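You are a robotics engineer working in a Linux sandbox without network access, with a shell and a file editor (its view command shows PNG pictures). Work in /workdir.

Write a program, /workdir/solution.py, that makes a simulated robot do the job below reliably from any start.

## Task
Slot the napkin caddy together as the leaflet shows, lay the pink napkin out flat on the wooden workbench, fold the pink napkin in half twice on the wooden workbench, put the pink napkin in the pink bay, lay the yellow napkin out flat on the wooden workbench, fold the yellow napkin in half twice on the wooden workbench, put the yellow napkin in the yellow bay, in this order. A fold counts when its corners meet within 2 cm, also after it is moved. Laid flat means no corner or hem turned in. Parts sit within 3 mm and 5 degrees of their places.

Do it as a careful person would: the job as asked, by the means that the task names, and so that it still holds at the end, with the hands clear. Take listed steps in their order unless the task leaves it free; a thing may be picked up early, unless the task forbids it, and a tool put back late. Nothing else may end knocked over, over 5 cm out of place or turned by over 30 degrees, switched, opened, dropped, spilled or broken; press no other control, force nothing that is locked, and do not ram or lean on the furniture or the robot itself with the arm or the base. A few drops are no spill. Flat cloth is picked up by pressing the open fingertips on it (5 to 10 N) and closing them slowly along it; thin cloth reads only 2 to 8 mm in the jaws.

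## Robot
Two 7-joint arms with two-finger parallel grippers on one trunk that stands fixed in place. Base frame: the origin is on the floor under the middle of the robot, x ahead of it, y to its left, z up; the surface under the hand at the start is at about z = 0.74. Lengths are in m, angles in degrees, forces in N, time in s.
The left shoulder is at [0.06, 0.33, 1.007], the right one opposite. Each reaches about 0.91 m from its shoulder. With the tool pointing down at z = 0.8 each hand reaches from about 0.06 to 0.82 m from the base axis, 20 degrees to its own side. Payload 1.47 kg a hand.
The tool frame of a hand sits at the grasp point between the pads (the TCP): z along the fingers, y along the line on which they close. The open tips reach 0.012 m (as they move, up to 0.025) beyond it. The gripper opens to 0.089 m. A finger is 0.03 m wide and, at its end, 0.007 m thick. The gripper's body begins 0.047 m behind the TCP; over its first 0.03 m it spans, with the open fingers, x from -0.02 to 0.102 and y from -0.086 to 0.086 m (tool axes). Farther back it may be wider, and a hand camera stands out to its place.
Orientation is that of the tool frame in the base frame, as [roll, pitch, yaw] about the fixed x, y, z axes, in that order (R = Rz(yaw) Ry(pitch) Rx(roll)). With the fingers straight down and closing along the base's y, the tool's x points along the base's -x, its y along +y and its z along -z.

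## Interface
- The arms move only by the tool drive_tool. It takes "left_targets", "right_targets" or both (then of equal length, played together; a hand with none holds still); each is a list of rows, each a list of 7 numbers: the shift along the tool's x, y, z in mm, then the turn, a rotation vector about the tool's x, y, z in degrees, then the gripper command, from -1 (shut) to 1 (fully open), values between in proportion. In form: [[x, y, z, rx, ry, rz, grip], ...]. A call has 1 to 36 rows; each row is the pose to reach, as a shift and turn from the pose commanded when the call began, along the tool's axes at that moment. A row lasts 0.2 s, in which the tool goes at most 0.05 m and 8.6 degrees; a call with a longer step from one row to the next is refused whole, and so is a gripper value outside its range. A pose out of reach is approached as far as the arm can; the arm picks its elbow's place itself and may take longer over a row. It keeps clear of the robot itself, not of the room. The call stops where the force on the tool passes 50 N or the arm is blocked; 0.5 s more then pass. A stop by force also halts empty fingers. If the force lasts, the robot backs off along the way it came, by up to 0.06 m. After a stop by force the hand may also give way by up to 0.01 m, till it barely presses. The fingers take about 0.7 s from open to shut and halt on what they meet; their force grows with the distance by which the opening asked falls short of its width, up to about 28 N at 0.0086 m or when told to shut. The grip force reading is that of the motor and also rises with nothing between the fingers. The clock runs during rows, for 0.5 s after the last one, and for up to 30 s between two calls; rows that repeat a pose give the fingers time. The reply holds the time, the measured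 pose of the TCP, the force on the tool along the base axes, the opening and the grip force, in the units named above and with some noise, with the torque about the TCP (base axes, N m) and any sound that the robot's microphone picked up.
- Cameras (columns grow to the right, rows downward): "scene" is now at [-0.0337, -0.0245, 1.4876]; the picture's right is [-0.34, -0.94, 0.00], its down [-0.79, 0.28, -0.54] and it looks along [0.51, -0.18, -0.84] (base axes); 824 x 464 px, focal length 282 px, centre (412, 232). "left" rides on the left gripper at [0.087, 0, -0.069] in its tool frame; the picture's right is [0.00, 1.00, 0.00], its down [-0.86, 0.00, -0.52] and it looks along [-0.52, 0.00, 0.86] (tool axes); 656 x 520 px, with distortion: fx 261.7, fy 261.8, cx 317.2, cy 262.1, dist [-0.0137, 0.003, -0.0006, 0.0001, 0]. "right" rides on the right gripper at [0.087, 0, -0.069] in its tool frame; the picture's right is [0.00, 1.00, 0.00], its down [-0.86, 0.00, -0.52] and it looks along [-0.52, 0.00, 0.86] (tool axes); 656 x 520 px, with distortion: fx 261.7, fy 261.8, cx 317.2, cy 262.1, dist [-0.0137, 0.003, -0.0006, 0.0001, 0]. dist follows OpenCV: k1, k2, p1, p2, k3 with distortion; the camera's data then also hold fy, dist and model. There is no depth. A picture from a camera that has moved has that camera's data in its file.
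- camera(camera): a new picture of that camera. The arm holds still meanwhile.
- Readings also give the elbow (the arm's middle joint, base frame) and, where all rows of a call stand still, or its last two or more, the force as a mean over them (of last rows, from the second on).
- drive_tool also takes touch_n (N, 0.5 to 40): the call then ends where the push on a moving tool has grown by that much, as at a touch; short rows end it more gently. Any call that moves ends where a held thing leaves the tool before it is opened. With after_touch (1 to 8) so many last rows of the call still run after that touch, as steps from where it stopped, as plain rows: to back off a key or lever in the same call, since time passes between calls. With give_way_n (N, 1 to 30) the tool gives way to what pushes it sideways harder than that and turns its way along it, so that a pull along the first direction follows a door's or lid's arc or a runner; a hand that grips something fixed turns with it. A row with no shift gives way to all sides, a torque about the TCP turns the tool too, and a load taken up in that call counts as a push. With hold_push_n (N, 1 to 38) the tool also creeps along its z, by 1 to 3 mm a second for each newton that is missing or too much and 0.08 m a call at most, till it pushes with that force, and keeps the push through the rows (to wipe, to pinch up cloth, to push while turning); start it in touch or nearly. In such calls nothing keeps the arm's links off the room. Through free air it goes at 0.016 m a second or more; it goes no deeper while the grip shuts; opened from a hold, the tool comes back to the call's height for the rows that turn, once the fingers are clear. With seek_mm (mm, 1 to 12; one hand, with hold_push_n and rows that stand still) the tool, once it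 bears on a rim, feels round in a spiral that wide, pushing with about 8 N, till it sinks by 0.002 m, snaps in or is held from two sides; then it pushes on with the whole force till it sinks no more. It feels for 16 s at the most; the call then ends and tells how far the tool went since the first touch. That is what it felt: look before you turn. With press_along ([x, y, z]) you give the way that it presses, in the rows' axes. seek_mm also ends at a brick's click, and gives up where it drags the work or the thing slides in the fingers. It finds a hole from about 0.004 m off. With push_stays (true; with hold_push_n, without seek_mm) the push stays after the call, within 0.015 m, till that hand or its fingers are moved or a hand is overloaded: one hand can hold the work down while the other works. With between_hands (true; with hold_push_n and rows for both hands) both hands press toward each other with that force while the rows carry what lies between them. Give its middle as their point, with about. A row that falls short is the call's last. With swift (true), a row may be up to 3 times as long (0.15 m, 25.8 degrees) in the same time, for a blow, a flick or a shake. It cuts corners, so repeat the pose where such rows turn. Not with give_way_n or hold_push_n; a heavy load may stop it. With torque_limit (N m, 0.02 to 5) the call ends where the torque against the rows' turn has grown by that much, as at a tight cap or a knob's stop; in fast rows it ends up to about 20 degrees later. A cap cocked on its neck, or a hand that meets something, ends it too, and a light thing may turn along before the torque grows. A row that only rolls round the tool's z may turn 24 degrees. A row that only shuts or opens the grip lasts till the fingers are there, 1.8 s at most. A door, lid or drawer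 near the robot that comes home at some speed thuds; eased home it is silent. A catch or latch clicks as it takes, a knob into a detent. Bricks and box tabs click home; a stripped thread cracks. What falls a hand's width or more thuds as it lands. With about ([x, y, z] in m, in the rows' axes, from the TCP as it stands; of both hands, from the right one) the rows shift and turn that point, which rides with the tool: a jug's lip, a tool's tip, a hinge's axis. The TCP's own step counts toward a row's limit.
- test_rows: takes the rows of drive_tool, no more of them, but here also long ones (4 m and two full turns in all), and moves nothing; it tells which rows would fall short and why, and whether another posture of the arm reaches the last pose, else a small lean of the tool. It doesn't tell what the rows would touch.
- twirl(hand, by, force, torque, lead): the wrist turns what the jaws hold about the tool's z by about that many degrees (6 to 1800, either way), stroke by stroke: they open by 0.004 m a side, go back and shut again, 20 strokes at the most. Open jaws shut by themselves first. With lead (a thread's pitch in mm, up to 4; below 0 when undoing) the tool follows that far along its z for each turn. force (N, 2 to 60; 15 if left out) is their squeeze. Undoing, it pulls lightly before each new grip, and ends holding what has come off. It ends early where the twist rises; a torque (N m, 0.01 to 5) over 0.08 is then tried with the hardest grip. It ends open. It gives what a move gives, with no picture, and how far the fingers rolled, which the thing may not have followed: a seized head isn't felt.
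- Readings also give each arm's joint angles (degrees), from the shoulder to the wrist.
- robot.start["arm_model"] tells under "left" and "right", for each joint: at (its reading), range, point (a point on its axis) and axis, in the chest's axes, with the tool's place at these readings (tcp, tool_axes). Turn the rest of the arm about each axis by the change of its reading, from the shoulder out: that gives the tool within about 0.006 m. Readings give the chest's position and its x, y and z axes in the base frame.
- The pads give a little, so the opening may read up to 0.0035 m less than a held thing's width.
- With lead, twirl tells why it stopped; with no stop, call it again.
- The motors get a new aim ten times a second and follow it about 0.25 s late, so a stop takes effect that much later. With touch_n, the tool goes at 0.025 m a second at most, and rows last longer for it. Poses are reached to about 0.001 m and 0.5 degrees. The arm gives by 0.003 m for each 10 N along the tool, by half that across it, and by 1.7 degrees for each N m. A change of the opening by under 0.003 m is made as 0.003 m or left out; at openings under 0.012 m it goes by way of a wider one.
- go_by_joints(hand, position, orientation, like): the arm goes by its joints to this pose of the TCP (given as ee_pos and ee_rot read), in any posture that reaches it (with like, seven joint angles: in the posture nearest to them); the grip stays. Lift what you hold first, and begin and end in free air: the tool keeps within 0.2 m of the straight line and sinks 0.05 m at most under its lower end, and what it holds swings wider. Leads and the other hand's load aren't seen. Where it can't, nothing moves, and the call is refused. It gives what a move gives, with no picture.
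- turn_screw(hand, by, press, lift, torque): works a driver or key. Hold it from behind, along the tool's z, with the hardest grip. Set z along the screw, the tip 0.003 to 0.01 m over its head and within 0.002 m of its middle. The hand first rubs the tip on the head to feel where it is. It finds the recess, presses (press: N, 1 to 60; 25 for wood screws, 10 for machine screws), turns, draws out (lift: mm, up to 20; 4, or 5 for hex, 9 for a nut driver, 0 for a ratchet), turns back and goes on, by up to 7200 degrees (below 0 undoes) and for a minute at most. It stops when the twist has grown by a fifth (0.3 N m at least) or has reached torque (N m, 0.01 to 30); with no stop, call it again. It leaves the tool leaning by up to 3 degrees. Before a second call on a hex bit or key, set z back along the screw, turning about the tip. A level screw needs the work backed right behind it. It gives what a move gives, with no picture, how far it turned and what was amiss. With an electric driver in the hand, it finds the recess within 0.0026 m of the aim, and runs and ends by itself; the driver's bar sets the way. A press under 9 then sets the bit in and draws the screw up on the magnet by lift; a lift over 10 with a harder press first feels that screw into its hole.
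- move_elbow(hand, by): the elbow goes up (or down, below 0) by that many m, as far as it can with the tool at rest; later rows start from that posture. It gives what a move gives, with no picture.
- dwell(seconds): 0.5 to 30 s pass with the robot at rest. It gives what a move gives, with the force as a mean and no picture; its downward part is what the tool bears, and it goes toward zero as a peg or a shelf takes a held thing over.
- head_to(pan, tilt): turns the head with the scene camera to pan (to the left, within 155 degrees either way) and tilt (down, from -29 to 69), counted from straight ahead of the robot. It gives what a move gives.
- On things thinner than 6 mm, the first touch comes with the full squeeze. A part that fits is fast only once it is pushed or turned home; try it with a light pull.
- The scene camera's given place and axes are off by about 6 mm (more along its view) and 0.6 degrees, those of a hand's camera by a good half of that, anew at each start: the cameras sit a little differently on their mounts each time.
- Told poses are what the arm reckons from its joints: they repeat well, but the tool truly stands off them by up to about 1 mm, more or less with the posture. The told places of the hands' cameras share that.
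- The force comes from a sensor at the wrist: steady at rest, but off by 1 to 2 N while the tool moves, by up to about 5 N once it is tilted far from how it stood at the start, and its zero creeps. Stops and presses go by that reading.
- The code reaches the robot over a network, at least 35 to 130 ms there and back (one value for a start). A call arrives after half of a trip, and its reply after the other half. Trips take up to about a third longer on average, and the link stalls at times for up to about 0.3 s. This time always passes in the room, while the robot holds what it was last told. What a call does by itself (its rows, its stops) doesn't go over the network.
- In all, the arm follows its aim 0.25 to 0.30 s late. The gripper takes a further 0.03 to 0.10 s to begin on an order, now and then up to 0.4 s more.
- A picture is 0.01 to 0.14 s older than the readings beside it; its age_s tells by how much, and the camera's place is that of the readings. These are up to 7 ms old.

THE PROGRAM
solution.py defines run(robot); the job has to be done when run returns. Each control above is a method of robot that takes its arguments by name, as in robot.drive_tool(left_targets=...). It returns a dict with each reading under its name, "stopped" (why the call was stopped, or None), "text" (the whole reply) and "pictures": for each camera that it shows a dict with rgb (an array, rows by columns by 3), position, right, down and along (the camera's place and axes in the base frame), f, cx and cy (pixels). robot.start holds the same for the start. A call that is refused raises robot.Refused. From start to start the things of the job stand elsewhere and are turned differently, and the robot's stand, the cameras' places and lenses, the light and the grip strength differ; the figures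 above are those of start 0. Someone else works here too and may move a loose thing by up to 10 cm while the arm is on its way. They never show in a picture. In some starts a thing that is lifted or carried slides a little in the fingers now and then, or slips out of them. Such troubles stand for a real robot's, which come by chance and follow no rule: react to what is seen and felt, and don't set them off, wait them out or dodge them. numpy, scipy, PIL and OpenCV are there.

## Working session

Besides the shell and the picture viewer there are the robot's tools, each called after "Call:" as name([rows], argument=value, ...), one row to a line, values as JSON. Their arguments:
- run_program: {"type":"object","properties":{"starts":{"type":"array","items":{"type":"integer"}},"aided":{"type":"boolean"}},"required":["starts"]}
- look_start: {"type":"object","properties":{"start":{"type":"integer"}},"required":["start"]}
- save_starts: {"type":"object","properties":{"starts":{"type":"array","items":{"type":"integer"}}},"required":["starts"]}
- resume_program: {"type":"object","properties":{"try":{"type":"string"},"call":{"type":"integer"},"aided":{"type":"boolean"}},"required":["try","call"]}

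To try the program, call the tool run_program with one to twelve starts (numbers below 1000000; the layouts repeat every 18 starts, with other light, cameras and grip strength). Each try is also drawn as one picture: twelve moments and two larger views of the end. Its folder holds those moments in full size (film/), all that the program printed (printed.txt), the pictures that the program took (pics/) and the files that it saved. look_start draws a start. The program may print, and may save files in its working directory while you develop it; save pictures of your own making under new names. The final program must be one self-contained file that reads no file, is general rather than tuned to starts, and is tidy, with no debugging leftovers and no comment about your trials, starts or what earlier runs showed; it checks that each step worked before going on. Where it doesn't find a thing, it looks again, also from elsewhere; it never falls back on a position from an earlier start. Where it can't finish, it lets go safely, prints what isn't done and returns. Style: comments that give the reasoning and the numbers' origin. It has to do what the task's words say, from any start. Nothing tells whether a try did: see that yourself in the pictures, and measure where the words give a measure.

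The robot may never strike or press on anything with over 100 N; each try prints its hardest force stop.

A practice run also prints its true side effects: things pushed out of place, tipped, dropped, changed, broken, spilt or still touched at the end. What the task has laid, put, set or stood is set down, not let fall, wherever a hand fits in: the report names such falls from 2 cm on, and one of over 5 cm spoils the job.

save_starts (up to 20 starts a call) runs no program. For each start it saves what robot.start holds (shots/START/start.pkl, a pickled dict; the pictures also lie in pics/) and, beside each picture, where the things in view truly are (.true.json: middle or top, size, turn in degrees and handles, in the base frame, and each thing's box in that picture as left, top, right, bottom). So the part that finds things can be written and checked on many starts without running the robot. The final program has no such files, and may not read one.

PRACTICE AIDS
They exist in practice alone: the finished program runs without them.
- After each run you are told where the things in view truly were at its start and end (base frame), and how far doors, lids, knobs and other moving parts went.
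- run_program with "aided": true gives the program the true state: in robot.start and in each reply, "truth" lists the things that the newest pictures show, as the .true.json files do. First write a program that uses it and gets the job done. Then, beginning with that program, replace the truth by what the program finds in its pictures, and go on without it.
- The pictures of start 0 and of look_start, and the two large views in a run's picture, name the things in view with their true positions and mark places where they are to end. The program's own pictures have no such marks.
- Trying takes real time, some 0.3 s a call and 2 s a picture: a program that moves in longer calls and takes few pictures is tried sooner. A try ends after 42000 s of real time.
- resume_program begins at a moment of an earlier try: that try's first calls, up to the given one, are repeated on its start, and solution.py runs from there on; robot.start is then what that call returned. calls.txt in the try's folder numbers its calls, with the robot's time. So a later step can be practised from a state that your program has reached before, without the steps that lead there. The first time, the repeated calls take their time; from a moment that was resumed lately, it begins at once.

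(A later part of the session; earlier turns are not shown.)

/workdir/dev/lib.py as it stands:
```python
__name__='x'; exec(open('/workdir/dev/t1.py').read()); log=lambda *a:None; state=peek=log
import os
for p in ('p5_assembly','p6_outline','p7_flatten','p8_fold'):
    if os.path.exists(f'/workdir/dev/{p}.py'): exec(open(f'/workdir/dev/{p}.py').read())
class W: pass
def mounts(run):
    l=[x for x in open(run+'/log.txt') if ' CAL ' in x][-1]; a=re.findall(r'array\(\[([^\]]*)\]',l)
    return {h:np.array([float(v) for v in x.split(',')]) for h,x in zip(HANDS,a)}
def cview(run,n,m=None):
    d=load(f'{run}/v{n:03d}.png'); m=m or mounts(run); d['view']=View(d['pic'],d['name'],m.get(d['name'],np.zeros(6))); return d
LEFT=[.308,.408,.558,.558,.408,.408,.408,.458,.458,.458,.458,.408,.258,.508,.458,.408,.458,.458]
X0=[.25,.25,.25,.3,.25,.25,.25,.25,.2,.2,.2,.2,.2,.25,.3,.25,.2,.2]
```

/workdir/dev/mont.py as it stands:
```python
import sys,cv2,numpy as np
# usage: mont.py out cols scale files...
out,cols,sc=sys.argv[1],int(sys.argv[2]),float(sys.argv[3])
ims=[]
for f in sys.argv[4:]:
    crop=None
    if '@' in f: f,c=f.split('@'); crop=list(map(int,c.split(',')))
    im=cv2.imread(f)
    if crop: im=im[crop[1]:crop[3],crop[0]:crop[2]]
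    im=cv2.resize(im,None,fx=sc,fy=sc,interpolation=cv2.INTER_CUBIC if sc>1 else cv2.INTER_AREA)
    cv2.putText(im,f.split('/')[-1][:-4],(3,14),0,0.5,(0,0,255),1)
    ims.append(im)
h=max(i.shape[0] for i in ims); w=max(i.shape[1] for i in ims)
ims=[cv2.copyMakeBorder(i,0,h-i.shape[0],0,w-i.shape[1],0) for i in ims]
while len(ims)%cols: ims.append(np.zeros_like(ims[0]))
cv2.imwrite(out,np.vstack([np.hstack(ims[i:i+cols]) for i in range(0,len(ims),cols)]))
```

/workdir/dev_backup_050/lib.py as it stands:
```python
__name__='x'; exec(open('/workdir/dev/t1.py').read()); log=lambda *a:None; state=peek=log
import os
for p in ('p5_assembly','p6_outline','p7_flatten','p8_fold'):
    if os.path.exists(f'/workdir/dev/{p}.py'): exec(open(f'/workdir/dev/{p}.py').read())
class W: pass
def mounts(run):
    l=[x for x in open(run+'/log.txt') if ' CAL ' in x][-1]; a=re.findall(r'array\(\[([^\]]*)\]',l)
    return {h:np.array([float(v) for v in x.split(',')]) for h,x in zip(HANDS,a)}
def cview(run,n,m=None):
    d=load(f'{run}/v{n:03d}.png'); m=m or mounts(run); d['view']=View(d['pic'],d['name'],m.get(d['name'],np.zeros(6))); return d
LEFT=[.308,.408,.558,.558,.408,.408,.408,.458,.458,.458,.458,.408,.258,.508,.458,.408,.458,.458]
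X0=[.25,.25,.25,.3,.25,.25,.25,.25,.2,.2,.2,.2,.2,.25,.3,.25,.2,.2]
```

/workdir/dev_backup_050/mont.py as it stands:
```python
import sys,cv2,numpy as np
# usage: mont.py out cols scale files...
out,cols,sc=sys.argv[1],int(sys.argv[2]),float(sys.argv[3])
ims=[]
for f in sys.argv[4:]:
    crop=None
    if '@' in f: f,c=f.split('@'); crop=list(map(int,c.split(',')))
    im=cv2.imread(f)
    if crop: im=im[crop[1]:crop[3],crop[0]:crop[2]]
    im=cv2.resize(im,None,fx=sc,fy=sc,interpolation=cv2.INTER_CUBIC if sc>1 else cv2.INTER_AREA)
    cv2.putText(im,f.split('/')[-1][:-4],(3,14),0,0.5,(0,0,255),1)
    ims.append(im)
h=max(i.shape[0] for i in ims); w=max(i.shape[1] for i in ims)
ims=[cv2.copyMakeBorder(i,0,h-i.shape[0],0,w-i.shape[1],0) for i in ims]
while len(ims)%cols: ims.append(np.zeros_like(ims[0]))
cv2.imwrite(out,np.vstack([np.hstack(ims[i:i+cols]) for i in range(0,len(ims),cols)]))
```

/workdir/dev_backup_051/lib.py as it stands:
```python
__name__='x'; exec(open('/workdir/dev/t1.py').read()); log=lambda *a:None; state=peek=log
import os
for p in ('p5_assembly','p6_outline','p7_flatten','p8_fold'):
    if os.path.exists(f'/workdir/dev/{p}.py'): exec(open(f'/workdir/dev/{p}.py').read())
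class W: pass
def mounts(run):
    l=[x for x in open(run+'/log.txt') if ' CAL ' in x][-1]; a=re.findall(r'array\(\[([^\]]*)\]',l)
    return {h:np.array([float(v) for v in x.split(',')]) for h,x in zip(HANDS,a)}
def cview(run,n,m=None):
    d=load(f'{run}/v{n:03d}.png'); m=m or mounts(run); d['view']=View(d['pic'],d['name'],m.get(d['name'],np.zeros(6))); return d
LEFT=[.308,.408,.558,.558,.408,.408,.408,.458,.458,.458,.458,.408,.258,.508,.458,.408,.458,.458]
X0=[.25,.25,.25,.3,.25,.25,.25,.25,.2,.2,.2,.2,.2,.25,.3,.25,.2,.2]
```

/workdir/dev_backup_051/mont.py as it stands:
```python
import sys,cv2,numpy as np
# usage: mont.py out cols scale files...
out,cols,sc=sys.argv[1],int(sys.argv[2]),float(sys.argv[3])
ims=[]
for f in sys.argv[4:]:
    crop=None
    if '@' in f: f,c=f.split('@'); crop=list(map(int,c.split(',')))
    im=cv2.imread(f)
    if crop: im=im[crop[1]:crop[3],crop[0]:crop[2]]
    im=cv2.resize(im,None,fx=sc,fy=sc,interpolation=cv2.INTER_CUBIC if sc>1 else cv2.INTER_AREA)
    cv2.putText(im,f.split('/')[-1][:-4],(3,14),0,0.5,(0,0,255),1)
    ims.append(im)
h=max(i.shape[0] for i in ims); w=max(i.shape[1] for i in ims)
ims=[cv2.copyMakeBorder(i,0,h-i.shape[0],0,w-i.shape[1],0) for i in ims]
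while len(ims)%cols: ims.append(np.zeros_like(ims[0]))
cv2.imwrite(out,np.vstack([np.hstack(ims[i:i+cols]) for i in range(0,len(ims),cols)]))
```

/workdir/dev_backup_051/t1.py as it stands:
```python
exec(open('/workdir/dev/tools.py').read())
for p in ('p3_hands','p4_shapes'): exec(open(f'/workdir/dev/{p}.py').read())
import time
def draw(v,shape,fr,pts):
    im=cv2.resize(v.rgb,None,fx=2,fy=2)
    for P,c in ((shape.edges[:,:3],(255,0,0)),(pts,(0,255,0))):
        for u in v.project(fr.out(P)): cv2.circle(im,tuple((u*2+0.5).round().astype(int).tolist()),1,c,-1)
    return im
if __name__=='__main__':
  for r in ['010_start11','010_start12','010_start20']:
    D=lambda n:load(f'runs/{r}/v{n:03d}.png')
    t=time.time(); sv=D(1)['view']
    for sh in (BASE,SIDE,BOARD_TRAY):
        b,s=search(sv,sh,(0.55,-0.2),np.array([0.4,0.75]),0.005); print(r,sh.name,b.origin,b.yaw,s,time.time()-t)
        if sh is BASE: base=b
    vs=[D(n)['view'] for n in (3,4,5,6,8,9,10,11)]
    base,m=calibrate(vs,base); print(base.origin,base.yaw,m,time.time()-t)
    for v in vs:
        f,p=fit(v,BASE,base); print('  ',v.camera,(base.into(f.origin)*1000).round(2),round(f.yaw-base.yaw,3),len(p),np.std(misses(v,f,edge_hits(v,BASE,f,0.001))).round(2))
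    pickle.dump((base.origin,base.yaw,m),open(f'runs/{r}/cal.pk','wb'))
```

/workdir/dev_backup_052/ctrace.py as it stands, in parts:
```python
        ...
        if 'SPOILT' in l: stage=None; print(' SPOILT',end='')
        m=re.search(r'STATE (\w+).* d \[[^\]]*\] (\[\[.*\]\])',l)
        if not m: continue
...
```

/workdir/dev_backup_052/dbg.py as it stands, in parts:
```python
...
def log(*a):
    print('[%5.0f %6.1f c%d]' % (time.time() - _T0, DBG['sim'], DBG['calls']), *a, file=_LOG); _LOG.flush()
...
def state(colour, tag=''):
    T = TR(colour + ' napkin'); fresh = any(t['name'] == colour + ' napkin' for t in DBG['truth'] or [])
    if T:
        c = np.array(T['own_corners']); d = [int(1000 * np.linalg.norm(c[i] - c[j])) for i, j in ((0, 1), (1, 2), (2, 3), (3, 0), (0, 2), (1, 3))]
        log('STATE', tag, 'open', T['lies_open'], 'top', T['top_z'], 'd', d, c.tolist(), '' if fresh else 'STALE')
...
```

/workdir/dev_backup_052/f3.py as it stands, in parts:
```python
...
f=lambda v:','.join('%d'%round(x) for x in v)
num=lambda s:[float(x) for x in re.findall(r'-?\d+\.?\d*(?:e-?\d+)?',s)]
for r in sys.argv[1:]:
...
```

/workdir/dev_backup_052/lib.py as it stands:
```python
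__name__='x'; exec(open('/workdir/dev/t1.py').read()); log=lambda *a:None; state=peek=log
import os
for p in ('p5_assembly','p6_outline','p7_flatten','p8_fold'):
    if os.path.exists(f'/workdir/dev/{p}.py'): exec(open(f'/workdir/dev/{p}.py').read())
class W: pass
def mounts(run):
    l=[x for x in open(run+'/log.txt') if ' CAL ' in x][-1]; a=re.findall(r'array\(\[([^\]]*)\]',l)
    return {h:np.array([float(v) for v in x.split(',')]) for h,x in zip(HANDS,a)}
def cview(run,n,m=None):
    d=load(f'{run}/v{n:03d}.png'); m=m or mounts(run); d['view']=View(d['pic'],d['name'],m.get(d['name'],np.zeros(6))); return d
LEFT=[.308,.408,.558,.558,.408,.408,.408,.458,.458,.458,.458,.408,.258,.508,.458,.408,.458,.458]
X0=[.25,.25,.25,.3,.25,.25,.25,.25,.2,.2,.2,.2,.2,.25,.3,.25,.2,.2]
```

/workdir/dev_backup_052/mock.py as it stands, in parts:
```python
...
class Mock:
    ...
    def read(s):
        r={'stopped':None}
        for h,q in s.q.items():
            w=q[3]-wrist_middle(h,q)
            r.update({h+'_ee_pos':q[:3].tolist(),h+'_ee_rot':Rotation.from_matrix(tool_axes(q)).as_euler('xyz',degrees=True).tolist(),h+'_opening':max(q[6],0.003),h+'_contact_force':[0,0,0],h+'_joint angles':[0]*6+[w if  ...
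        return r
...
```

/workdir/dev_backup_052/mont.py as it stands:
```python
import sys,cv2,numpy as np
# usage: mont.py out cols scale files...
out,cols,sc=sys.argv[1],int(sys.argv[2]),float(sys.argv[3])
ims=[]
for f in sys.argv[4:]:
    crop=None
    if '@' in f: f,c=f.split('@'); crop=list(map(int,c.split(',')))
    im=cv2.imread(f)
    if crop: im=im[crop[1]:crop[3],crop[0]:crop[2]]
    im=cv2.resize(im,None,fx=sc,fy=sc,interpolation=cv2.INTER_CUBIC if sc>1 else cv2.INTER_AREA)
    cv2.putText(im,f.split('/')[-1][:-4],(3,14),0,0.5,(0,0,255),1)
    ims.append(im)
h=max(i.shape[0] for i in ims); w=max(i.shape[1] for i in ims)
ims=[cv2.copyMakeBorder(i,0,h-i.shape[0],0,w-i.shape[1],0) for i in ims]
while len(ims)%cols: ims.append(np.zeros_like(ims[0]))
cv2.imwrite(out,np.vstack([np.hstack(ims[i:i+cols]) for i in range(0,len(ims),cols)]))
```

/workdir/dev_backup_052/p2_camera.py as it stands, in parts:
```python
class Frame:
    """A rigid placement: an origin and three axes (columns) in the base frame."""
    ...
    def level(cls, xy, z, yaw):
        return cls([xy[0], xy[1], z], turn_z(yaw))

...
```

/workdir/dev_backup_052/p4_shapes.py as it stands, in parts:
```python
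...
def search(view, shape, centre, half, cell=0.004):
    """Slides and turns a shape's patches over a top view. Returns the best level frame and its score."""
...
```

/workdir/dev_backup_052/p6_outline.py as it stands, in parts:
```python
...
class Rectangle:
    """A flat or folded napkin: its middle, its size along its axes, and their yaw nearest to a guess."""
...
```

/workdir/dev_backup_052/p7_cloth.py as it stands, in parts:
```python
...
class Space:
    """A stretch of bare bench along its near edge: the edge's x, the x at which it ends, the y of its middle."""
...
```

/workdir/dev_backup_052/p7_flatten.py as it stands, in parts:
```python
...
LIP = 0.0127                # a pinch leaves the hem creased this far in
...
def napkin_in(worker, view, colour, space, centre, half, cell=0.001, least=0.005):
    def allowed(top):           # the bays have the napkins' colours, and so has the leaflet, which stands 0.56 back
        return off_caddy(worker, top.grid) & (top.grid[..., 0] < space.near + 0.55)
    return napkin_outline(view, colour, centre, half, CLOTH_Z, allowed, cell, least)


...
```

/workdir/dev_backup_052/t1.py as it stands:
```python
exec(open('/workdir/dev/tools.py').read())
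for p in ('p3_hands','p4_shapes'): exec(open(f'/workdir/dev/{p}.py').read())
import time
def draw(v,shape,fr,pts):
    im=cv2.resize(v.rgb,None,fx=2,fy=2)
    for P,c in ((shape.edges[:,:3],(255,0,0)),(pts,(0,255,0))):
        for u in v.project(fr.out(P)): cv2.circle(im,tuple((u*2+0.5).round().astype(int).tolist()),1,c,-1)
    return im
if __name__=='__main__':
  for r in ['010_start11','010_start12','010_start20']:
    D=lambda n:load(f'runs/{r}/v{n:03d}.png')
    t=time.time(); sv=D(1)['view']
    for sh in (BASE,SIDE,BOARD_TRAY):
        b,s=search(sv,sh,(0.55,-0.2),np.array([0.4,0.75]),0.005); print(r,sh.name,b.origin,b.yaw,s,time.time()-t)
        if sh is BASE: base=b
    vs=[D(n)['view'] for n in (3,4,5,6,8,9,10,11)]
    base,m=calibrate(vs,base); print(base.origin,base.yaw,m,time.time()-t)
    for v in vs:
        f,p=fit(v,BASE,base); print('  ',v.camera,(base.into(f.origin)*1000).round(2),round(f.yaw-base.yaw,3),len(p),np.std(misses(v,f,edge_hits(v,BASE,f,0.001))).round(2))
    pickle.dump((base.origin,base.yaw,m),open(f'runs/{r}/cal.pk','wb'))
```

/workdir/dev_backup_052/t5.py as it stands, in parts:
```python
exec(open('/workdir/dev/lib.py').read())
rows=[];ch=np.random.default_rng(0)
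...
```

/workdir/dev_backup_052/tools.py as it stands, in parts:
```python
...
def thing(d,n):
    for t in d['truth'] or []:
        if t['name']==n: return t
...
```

```bash
cd /workdir && cat > dev/f8.py <<'EOF'
exec(open('/workdir/dev/lib.py').read())
import ast
f=lambda v:','.join('%d'%round(x) for x in v)
num=lambda s:[float(x) for x in re.findall(r'-?\d+\.?\d*(?:e-?\d+)?',s)]
X=[]
for r in sys.argv[1:]:
    stage=None; w=W(); w.caddy=Frame.level((5,5),0,0)
    for l in open(r+'/log.txt'):
        if ' pic v' in l: pic=int(l.split('pic v')[1][:3])
        if ' SPACE ' in l: sp=Space(*num(l.split('SPACE')[1].replace('float64',''))[:4])
        if ' LIP ' in l: lip=num(l.split('LIP')[1])
        m=re.search(r'STATE (\w+).* d \[[^\]]*\] (\[\[.*\]\])',l)
        if not m: continue
        t=m.group(1); c=np.array(ast.literal_eval(m.group(2)))*1000
        if t=='FLAT':
            far=np.argsort(-c[:,0]); o=sorted(far[:2],key=lambda i:-c[i,1])+sorted(far[2:],key=lambda i:-c[i,1]); stage=1; F=c[o]; p0=pic
        elif stage and t=='seen':
            stage=None; G=c[o]; d=cview(r,p0); col=[k for k in('pink','yellow') if thing(d,k+' napkin') and np.abs(np.array(thing(d,k+' napkin')['own_corners'])[o]*1000-F).max()<1][0]
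            ol=napkin_in(w,d['view'],col,sp,F.mean(0)[:2]/1000,0.25); R=Rectangle(ol,0); P=R.points*1000
            side=lambda a,h=8:[np.median(b[b*s>0]) for b in [P[np.abs(P[:,0]-a)<h,1]] for s in (1,-1)]
            tips=np.array([P[(P@s).argmax()] for s in ([1,1],[1,-1],[-1,1],[-1,-1])])
            e=R.size[0]*500-12
            tr=(G[2]-G[0])[:2]@R.left,(G[3]-G[1])[:2]@R.left
            preds=[np.mean(side(-110))-np.mean(side(110)),np.mean(side(-e,4))-np.mean(side(e,4)),(tips[2:,1].sum()-tips[:2,1].sum())/2,np.mean(side(-e,4)),np.mean(side(e,4)),np.mean(side(-60,20))-np.mean(side(60,20))]
            if max(np.abs(tr))<16 and min(lip)>0.0013 and max(lip)<0.0019: X.append(preds+[np.mean(tr)])
            T=(F[:,:2]-R.middle*1000)@np.column_stack([R.ahead,R.left])
            print(r[-3:],'v%d'%p0,f(preds),'true',f(tr),'| pull-in seen',f(127-np.abs([*side(e,4),*side(-e,4)])),'tips',f(127-np.abs(tips[:,1])),'true',f(127-np.abs(T[:,1])),'z',f(F[:,2]-741))
X=np.array(X); print(len(X),X.mean(0).round(1))
for k in range(X.shape[1]-1):
    p=np.polyfit(X[:,k],X[:,-1],1); print(k,p.round(2),np.std(X[:,-1]-np.polyval(p,X[:,k])).round(2))
A=np.column_stack([X[:,3],X[:,4],np.ones(len(X))]); p=np.linalg.lstsq(A,X[:,-1],rcond=None)[0]; print(p,np.std(A@p-X[:,-1]),np.std(X[:,-1]))
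EOF
python3 dev/f8.py runs/052_start1{09,10,11,12,13,14,15,17,18,19} runs/051_start{90,91,93,95,98,101,106} | cut -c1-200
```

```text
109 v48 2,2,2,3,1,-1 true 2,2 | pull-in seen -1,0,-3,2 tips 0,-1,-1,3 true 1,0,-2,3 z 9,10,0,4
109 v65 2,2,3,2,0,3 true 3,3 | pull-in seen 0,-1,-2,1 tips 0,-2,0,3 true 1,0,-1,2 z 10,9,0,0
110 v51 2,3,2,2,-1,-1 true 1,-1 | pull-in seen 2,1,-2,2 tips 1,2,-1,4 true 2,-1,0,1 z 8,3,2,3
110 v73 -4,-3,-4,-1,2,-2 true -2,-5 | pull-in seen 1,5,3,0 tips 1,4,6,0 true 2,3,3,-3 z 3,8,1,0
111 v46 4,4,1,2,-2,2 true 3,3 | pull-in seen 4,1,-1,3 tips 3,3,2,4 true 4,6,0,3 z 7,14,0,5
111 v64 -2,-3,-4,-2,1,-1 true -6,-6 | pull-in seen 1,3,3,-1 tips -1,3,5,2 true 1,3,6,-1 z 9,10,0,0
112 v58 -3,-4,-7,-1,2,-2 true -8,-13 | pull-in seen 0,4,5,2 tips 0,9,8,3 true -1,11,7,3 z 9,0,1,6
112 v75 -6,-7,-5,-4,3,-3 true -12,-7 | pull-in seen -1,5,7,-1 tips 1,4,8,1 true -1,6,7,-1 z 2,9,0,0
113 v49 -2,-2,-4,-1,1,-1 true -6,-1 | pull-in seen -2,0,1,-1 tips -4,0,3,-1 true -3,2,2,1 z 12,10,0,9
113 v64 -4,-4,-6,-3,1,-2 true -13,-13 | pull-in seen 0,2,7,1 tips 0,4,9,2 true 0,5,7,1 z 9,8,0,7
114 v44 0,0,-1,2,2,1 true 68,39 | pull-in seen 3,7,-1,2 tips 3,9,1,5 true 1,13,-1,2 z 0,15,0,0
114 v49 0,1,2,1,0,-1 true -3,4 | pull-in seen -1,0,0,3 tips -3,-2,1,5 true -2,0,0,4 z 11,11,6,0
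114 v78 -3,-2,-4,0,2,-1 true 0,-13 | pull-in seen 1,5,3,2 tips 1,8,3,2 true -1,8,3,2 z 0,0,11,5
115 v45 3,3,0,0,-3,2 true 3,3 | pull-in seen 5,-1,-1,0 tips 3,2,4,2 true 4,5,2,3 z 10,14,0,11
115 v60 -3,-4,-7,-3,1,-2 true -10,-8 | pull-in seen 0,2,4,-1 tips 0,5,8,0 true 1,4,10,-3 z 10,9,0,0
117 v45 -2,-3,-4,0,3,-1 true -3,-5 | pull-in seen -3,3,0,0 tips -4,5,1,1 true -3,10,1,-1 z 11,17,10,0
117 v60 2,2,2,2,0,3 true 3,5 | pull-in seen 1,1,1,6 tips 1,3,2,8 true 2,2,0,6 z 10,2,0,0
118 v43 0,0,1,0,0,0 true 15,-2 | pull-in seen 1,1,-1,-1 tips 4,2,1,1 true 5,0,1,3 z 0,1,0,13
118 v59 -2,-2,-2,-1,0,-3 true -8,-3 | pull-in seen -2,-1,5,2 tips -2,-2,6,3 true -1,-1,8,-2 z 10,11,0,0
119 v56 7,8,8,4,-4,2 true 19,5 | pull-in seen 6,-2,-4,4 tips 10,-1,-3,3 true 12,-1,-3,5 z 5,9,6,14
119 v71 0,0,0,0,0,-2 true -9,-4 | pull-in seen 2,1,4,3 tips 3,0,6,4 true 3,0,6,1 z 10,7,0,0
t90 v47 -2,-2,-4,0,2,-1 true 10,-12 | pull-in seen -1,4,1,2 tips 0,7,1,0 true -1,8,3,-1 z 0,14,-1,10
t90 v59 -5,-5,-4,-4,1,-2 true 1,7 | pull-in seen 1,4,7,0 tips 3,3,9,2 true 2,3,11,2 z 0,6,7,9
t90 v74 -2,-2,-4,-1,1,-2 true -6,-2 | pull-in seen -1,1,2,0 tips -3,2,4,1 true -2,3,6,0 z 10,10,12,0
t91 v53 -4,-4,-5,-2,2,-2 true -5,-1 | pull-in seen -1,2,3,-2 tips -3,1,5,0 true -3,2,4,0 z 10,9,0,1
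t91 v69 2,2,0,0,-1,1 true 4,1 | pull-in seen 2,0,-1,-1 tips 2,2,1,2 true 5,1,-1,0 z 15,0,0,0
t91 v88 -1,-1,-1,0,1,-2 true -2,-4 | pull-in seen -3,-1,-1,0 tips -2,-1,0,0 true -1,1,1,-1 z 11,10,0,9
t93 v49 2,2,0,0,-2,0 true 1,-4 | pull-in seen 3,-1,0,0 tips 1,0,1,1 true 2,3,2,-1 z 10,15,7,0
t93 v70 0,-1,1,0,1,1 true 6,1 | pull-in seen 1,3,-3,-2 tips 1,1,-2,0 true 5,-1,-3,-1 z 14,9,0,0
t93 v84 0,-1,1,0,1,-1 true 5,0 | pull-in seen 2,4,-1,0 tips 5,5,0,2 true 6,3,-1,4 z 0,12,0,10
t95 v47 -1,-1,0,-1,0,1 true 2,0 | pull-in seen -1,-1,1,-2 tips -2,-2,1,0 true 2,-3,2,-4 z 11,11,0,0
t95 v56 3,3,2,2,-1,1 true 4,1 | pull-in seen 2,0,0,4 tips 1,0,2,6 true 3,-3,1,3 z 11,6,2,0
t95 v71 4,4,8,2,-3,2 true 8,8 | pull-in seen 6,0,0,3 tips 7,-2,0,7 true 11,-3,0,2 z 9,5,1,0
t98 v44 -2,-2,-3,-1,1,-1 true 0,-4 | pull-in seen 1,3,2,0 tips 1,3,4,-1 true 1,4,3,-1 z 0,12,-1,9
t98 v60 3,3,3,3,-1,3 true 9,9 | pull-in seen 2,1,1,6 tips 2,3,4,10 true 4,3,1,4 z 7,10,-5,-1
101 v66 4,5,6,3,-2,0 true 0,6 | pull-in seen 2,-1,-1,5 tips 1,-2,0,8 true 4,-4,1,8 z 9,7,0,10
101 v82 1,2,4,1,-1,-2 true 5,2 | pull-in seen 3,1,-2,1 tips 6,0,-1,2 true 5,-2,0,-1 z 0,10,0,0
106 v51 0,0,1,1,1,1 true 8,-3 | pull-in seen 2,3,-1,1 tips 4,5,0,2 true 4,6,-1,0 z 3,7,0,0
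106 v67 -3,-3,-5,-1,2,-2 true -5,-2 | pull-in seen -1,4,1,-1 tips -2,5,2,0 true -1,4,3,0 z 10,12,9,6
29 [-0.2 -0.2 -0.7  0.1  0.3 -0.4 -1.1]
0 [ 1.52 -0.81] 3.21
1 [ 1.43 -0.82] 3.18
2 [ 1.19 -0.29] 2.69
3 [ 2.37 -1.39] 3.22
4 [-1.93 -0.49] 4.09
5 [ 2.35 -0.17] 3.3
[ 1.9908 -0.7986 -1.0899] 3.0557954028530077 4.980559922747155
```

```bash
cd /workdir && python3 dev/mont.py dev/v.png 3 0.9 runs/052_start108/v033.png runs/052_start109/v033.png runs/052_start108/v036.png; grep -h " held " runs/05[12]_start*/log.txt | sed -e 's/^\[[^]]*\]//' | awk '{printf "%s |", $0; if (NR%3==0) print ""}' | sed -e 's/  */ /g' -e 's/held//g' | cut -c1-200 | head -45
```

```text
  [ 0.42 0.07 -0.29] [ 0. -0.18 -0.02] 121 17 | r[0.4671, -0.4899, 0.8027][180.0, 0.0, -0.2] F[0.4, 0.2, -0.1] o0.0000 j7=-24 stopped in row 2 (right hand): the  thing left the tool; the commanded pos
  [-0.63 0.03 -0. ] [-0. 0. 0.04] 27 10 |  [-0.48 -0.14 -0. ] [ 0. -0. 0.19] 28 10 |  [0.15 0.63 0. ] [ 0. -0. 0.01] 46 10 |
  [0.34 2.41 0. ] [-0. -0. 1.55] 30 10 |  [0.3 0.59 0. ] [-0. 0. 0.13] 37 10 |  [-0.57 0.85 0. ] [0. 0. 0.26] 48 10 |
  [-0.47 -0.02 -0. ] [ 0. -0. -0.11] 85 10 |  [-0.47 -1.15 0.11] [-0. 0.09 0.02] 117 14 |  [0.15 1.57 0. ] [ 0. -0.1 0.25] 124 16 |
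  [-0.4 0.4 -0. ] [-0. 0. -0.1] 55 10 |  [-0.57 0.23 -0. ] [-0. 0. 0.07] 54 10 |  [-0.32 -0.44 -0. ] [-0. -0. 0.14] 95 10 |
  [-0.4 1.31 0.72] [ 0. -0.33 0.01] 124 22 |  [ 0.09 -1.28 0.65] [ 0. 0.3 -0.06] 123 22 |  [0.84 1.32 0. ] [0. 0. 0.07] 53 10 |
  [-0.08 -0.83 -0. ] [ 0. -0. -0.01] 51 10 |  [-0.58 -0.25 -0. ] [-0. -0. 0.02] 91 10 |  [-0.16 -0.61 -3.75] [-0. 0.29 -0.13] 128 16 |
 r[0.4461, -0.3317, 0.9303][179.7, 0.0, 3.2] F[0.5, -0.4, 0.3] o0.0000 j7=-4 stopped in row 9 (right hand): the  thing left the tool; the commanded pose is now the measured one |  [ 2.56 0.82 -5.86] [
  [ 0.08 -1.32 -0. ] [ 0. -0. 0.19] 46 10 |  [ 0.03 -0.2 0. ] [-0. -0. -0.23] 84 8 |  [-0.17 -0.16 0.13] [-0. 0.03 0.04] 113 10 |
  [-0.75 0.01 0.1 ] [ 0. 0.11 -0.08] 116 10 |  [-0.14 0.43 0. ] [-0. -0. 0.35] 47 10 |  [-0.33 0.37 0. ] [ 0. -0. 0.14] 44 10 |
  [-0.45 0.61 -0. ] [0. 0. 0.05] 85 10 |  [-0.67 -0.61 -0.13] [ 0. 0.09 -0.06] 125 19 |  [0.65 0.68 0.09] [ 0. -0.15 -0.07] 129 22 |
  [ 0.43 0.32 -0. ] [-0. 0. -0.02] 48 10 |  [0.36 0.36 0. ] [ 0. 0. -0.1] 45 10 |  [-1.4 -0.2 -0. ] [ 0. -0. 0.26] 46 10 |
  [1.54 0.02 0. ] [-0. -0. -0.11] 46 10 |  [-0.47 0.17 0. ] [-0. -0. -0.24] 95 10 |  [-0.01 1.03 0.22] [-0. 0.31 0.09] 117 18 |
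  [-0.3 -0.62 0.04] [-0. -0.2 0.05] 121 20 |  [ 0.22 -0.57 -0. ] [-0. -0. 0.13] 56 10 |  [-0.05 -2.54 -0. ] [-0. 0. -0.18] 50 10 |
  [ 0.9 0.38 -0. ] [ 0. 0. -0.1] 87 10 |  [-0.36 0.1 0.13] [-0. 0.12 -0.1 ] 106 11 |  [ 0.21 -0.47 0.37] [ 0. -0.28 0.01] 123 15 |
  [0.25 0.77 0. ] [0. 0. 0.2] 49 10 |  [ 0.35 -0.61 0. ] [ 0. -0. 0.16] 43 8 |  [ 0.83 -0.13 0. ] [ 0. -0. 0.19] 86 7 |
  [ 0.2 0.47 -0.36] [ 0. -0.2 0.03] 123 17 |  [-0.19 -0.67 -0.02] [-0. 0.17 -0.16] 123 17 |  [-0.87 1.25 -0. ] [-0. 0. 0.09] 46 10 |
  [-0.53 0.95 -0. ] [-0. -0. 0.05] 45 10 |  [-1.6 1.79 -0. ] [-0. 0. -0.13] 93 8 |  [ 0.11 -0.31 -0.24] [-0. -0.12 -0.05] 128 21 |
  [-0.4 0.27 0.05] [ 0. 0.1 -0.09] 125 21 |  [-0.23 -1.1 -0. ] [-0. 0. -0.55] 37 9 |  [ 0.18 -0.79 -0. ] [-0. 0. -0.02] 47 10 |
  [ 0.25 -0.35 0. ] [ 0. -0. 0.12] 82 10 | l[0.2926, 0.2328, 1.0506][-179.9, 0.0, -84.1] F[0.3, 0.0, 0.2] o0.0020 j7=-32 r[0.3134, 0.0322, 1.0495][-179.8, 0.0, -84.1] F[0.1, 0.1, 0.0] o0.0000 j7=140 s
  [ 0.32 0.6 -0.21] [-0. -0.14 -0.03] 124 19 |  [ 0.41 -1.25 -0. ] [-0. 0. 0.03] 46 9 |  [-0.07 -0.68 -0. ] [-0. -0. 0.01] 47 9 |
  [-1. -1.17 0. ] [ 0. -0. -0.02] 49 10 |  [ 0.01 0.29 -0. ] [0. 0. 0.21] 45 10 |  [-0.35 -0.42 -0.03] [ 0. 0.14 -0.05] 124 23 |
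  [ 0.29 -0.07 0.28] [-0. -0.23 -0.02] 122 24 |  [ 0.27 0.86 -0. ] [-0. -0. 0.62] 40 10 |  [0.32 0.17 0. ] [0. 0. 0.22] 45 10 |
  [-0.37 0.14 0. ] [ 0. 0. -0.17] 93 10 |  [-0.79 0.44 -0.5 ] [0. 0.26 0.02] 130 18 |  [ 0.31 -1.01 -0.13] [ 0. -0.17 0.08] 130 17 |
  [0.26 1.26 0. ] [-0. 0. 0.26] 67 10 | r[0.6204, 0.0466, 0.9296][179.8, -20.1, 84.9] F[-0.4, 0.7, 0.4] o0.0000 j7=-58 stopped in row 6 (right hand): the  thing left the tool; the commanded pose is no
  [ 0.51 0.84 -0. ] [0. 0. 0.5] 99 10 |  [ 0.33 -0.04 0.3 ] [ 0. -0.1 -0.04] 127 18 |  [-0.01 0.31 0.28] [-0. 0.04 0.04] 125 18 |
  [ 0.24 0.77 -0. ] [-0. 0. 0.27] 56 10 |  [-0.61 -1.67 -0. ] [-0. 0. -0.17] 50 10 |  [ 0.29 1.55 -0. ] [ 0. 0. -0.09] 72 10 |
  [-0.49 -1.42 -0.55] [ 0. 0.2 -0.01] 117 11 |  [ 0.23 1.35 -0.32] [-0. -0.12 -0.12] 109 7 | l[0.5905, -0.0396, 0.8387][-179.8, -0.2, -84.7] F[-0.4, 0.2, -0.3] o0.0000 j7=-49 stopped in row 1 (left ha
  [ 0.06 -0.02 0. ] [ 0. -0. -0.09] 46 10 |  [-0.65 -0.15 -0. ] [-0. -0. -0.17] 49 10 |  [-0.91 -0.38 0. ] [-0. -0. -0.08] 83 10 |
 l[0.5346, 0.3214, 0.8337][-180.0, 0.2, 87.1] F[-0.6, -0.4, 0.2] o0.0000 j7=87 stopped in row 3 (left hand): the  thing left the tool; the commanded pose is now the measured one |  [-0.32 -1.47 0.15] 
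  [-0.29 -0.66 -0. ] [-0. -0. 0.02] 49 9 |  [-0.29 -1. -0. ] [-0. -0. 0.15] 44 10 |  [-0.83 -0.42 0. ] [-0. 0. -0.22] 54 10 |
  [-0.44 -0.67 0.6 ] [-0. 0.19 -0.04] 120 15 |  [-0.05 0.44 0.14] [-0. -0.03 -0.01] 118 15 |  [0.08 0.34 0. ] [-0. -0. 0.27] 51 10 |
  [-0.69 0.58 -0. ] [ 0. 0. -0.09] 47 10 |  [ 0.25 0.71 -0. ] [ 0. -0. 0.02] 80 10 | l[0.524, 0.2763, 0.9303][180.0, -0.1, 87.2] F[0.3, -0.1, 0.2] o0.0000 j7=94 stopped in row 5 (left hand): the  thin
 l[0.4172, 0.2715, 1.0507][179.9, -0.2, 73.1] F[0.1, -0.2, 0.2] o0.0000 j7=83 r[0.3615, 0.0959, 1.0497][179.9, -0.1, 72.9] F[-0.1, -0.7, 0.4] o0.0024 j7=-18 stopped in row 17 (left hand): the  thing l
  [ 0.63 -0.43 0. ] [ 0. -0. 0.21] 36 10 |  [ 0.03 -1. 0. ] [-0. -0. 0.33] 49 10 |  [ 0.16 -0.88 0. ] [ 0. 0. -0.03] 79 10 |
  [-0.06 -1.89 0.44] [-0. 0.27 -0.08] 126 15 |  [-0.45 0.78 0.18] [ 0. -0.16 0. ] 109 13 |  [-0.32 0.55 -0. ] [-0. -0. -0.33] 54 9 |
  [-0.05 -0.44 -0. ] [0. 0. 0.1] 42 10 |  [-1.04 0.16 0. ] [ 0. -0. 0.02] 95 8 |  [ 0.12 -0.94 -0.32] [0. 0.06 0.03] 112 12 |
  [0.29 0.98 0.3 ] [ 0. -0.04 -0.01] 118 11 |  [ 0.97 0.74 -0. ] [ 0. 0. -0.05] 45 10 |  [-0.53 0.22 0. ] [-0. -0. 0.06] 45 10 |
  [-0.94 0.39 -0. ] [-0. -0. 0.02] 93 10 |  [-0.07 0.44 0.22] [ 0. 0.1 -0. ] 121 13 |  [ 0.5 -0.08 -0.02] [-0. -0.23 -0.09] 123 15 |
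  [ 0.26 0.18 -0. ] [ 0. -0. -0.24] 54 10 |  [ 0.32 -1.23 0. ] [-0. 0. 0.3] 44 10 |  [ 0.27 -0.53 -0. ] [-0. 0. 0.05] 92 8 |
  [-0.29 -0.61 -0.51] [-0. 0.14 -0.08] 121 12 |  [ 0.33 0.32 -0.01] [-0. -0.12 0.07] 117 11 |  [-0.31 -1.57 0. ] [-0. -0. 0.24] 55 10 |
  [-0.39 -0.37 0. ] [-0. 0. -0.18] 53 10 |  [ 0.13 0.2 -0. ] [ 0. 0. -0.22] 24 0 |  [-0.68 -0.34 0. ] [-0. 0. 0.19] 55 9 |
  [-0.46 -1.13 0. ] [-0. -0. 0.03] 94 10 |
```

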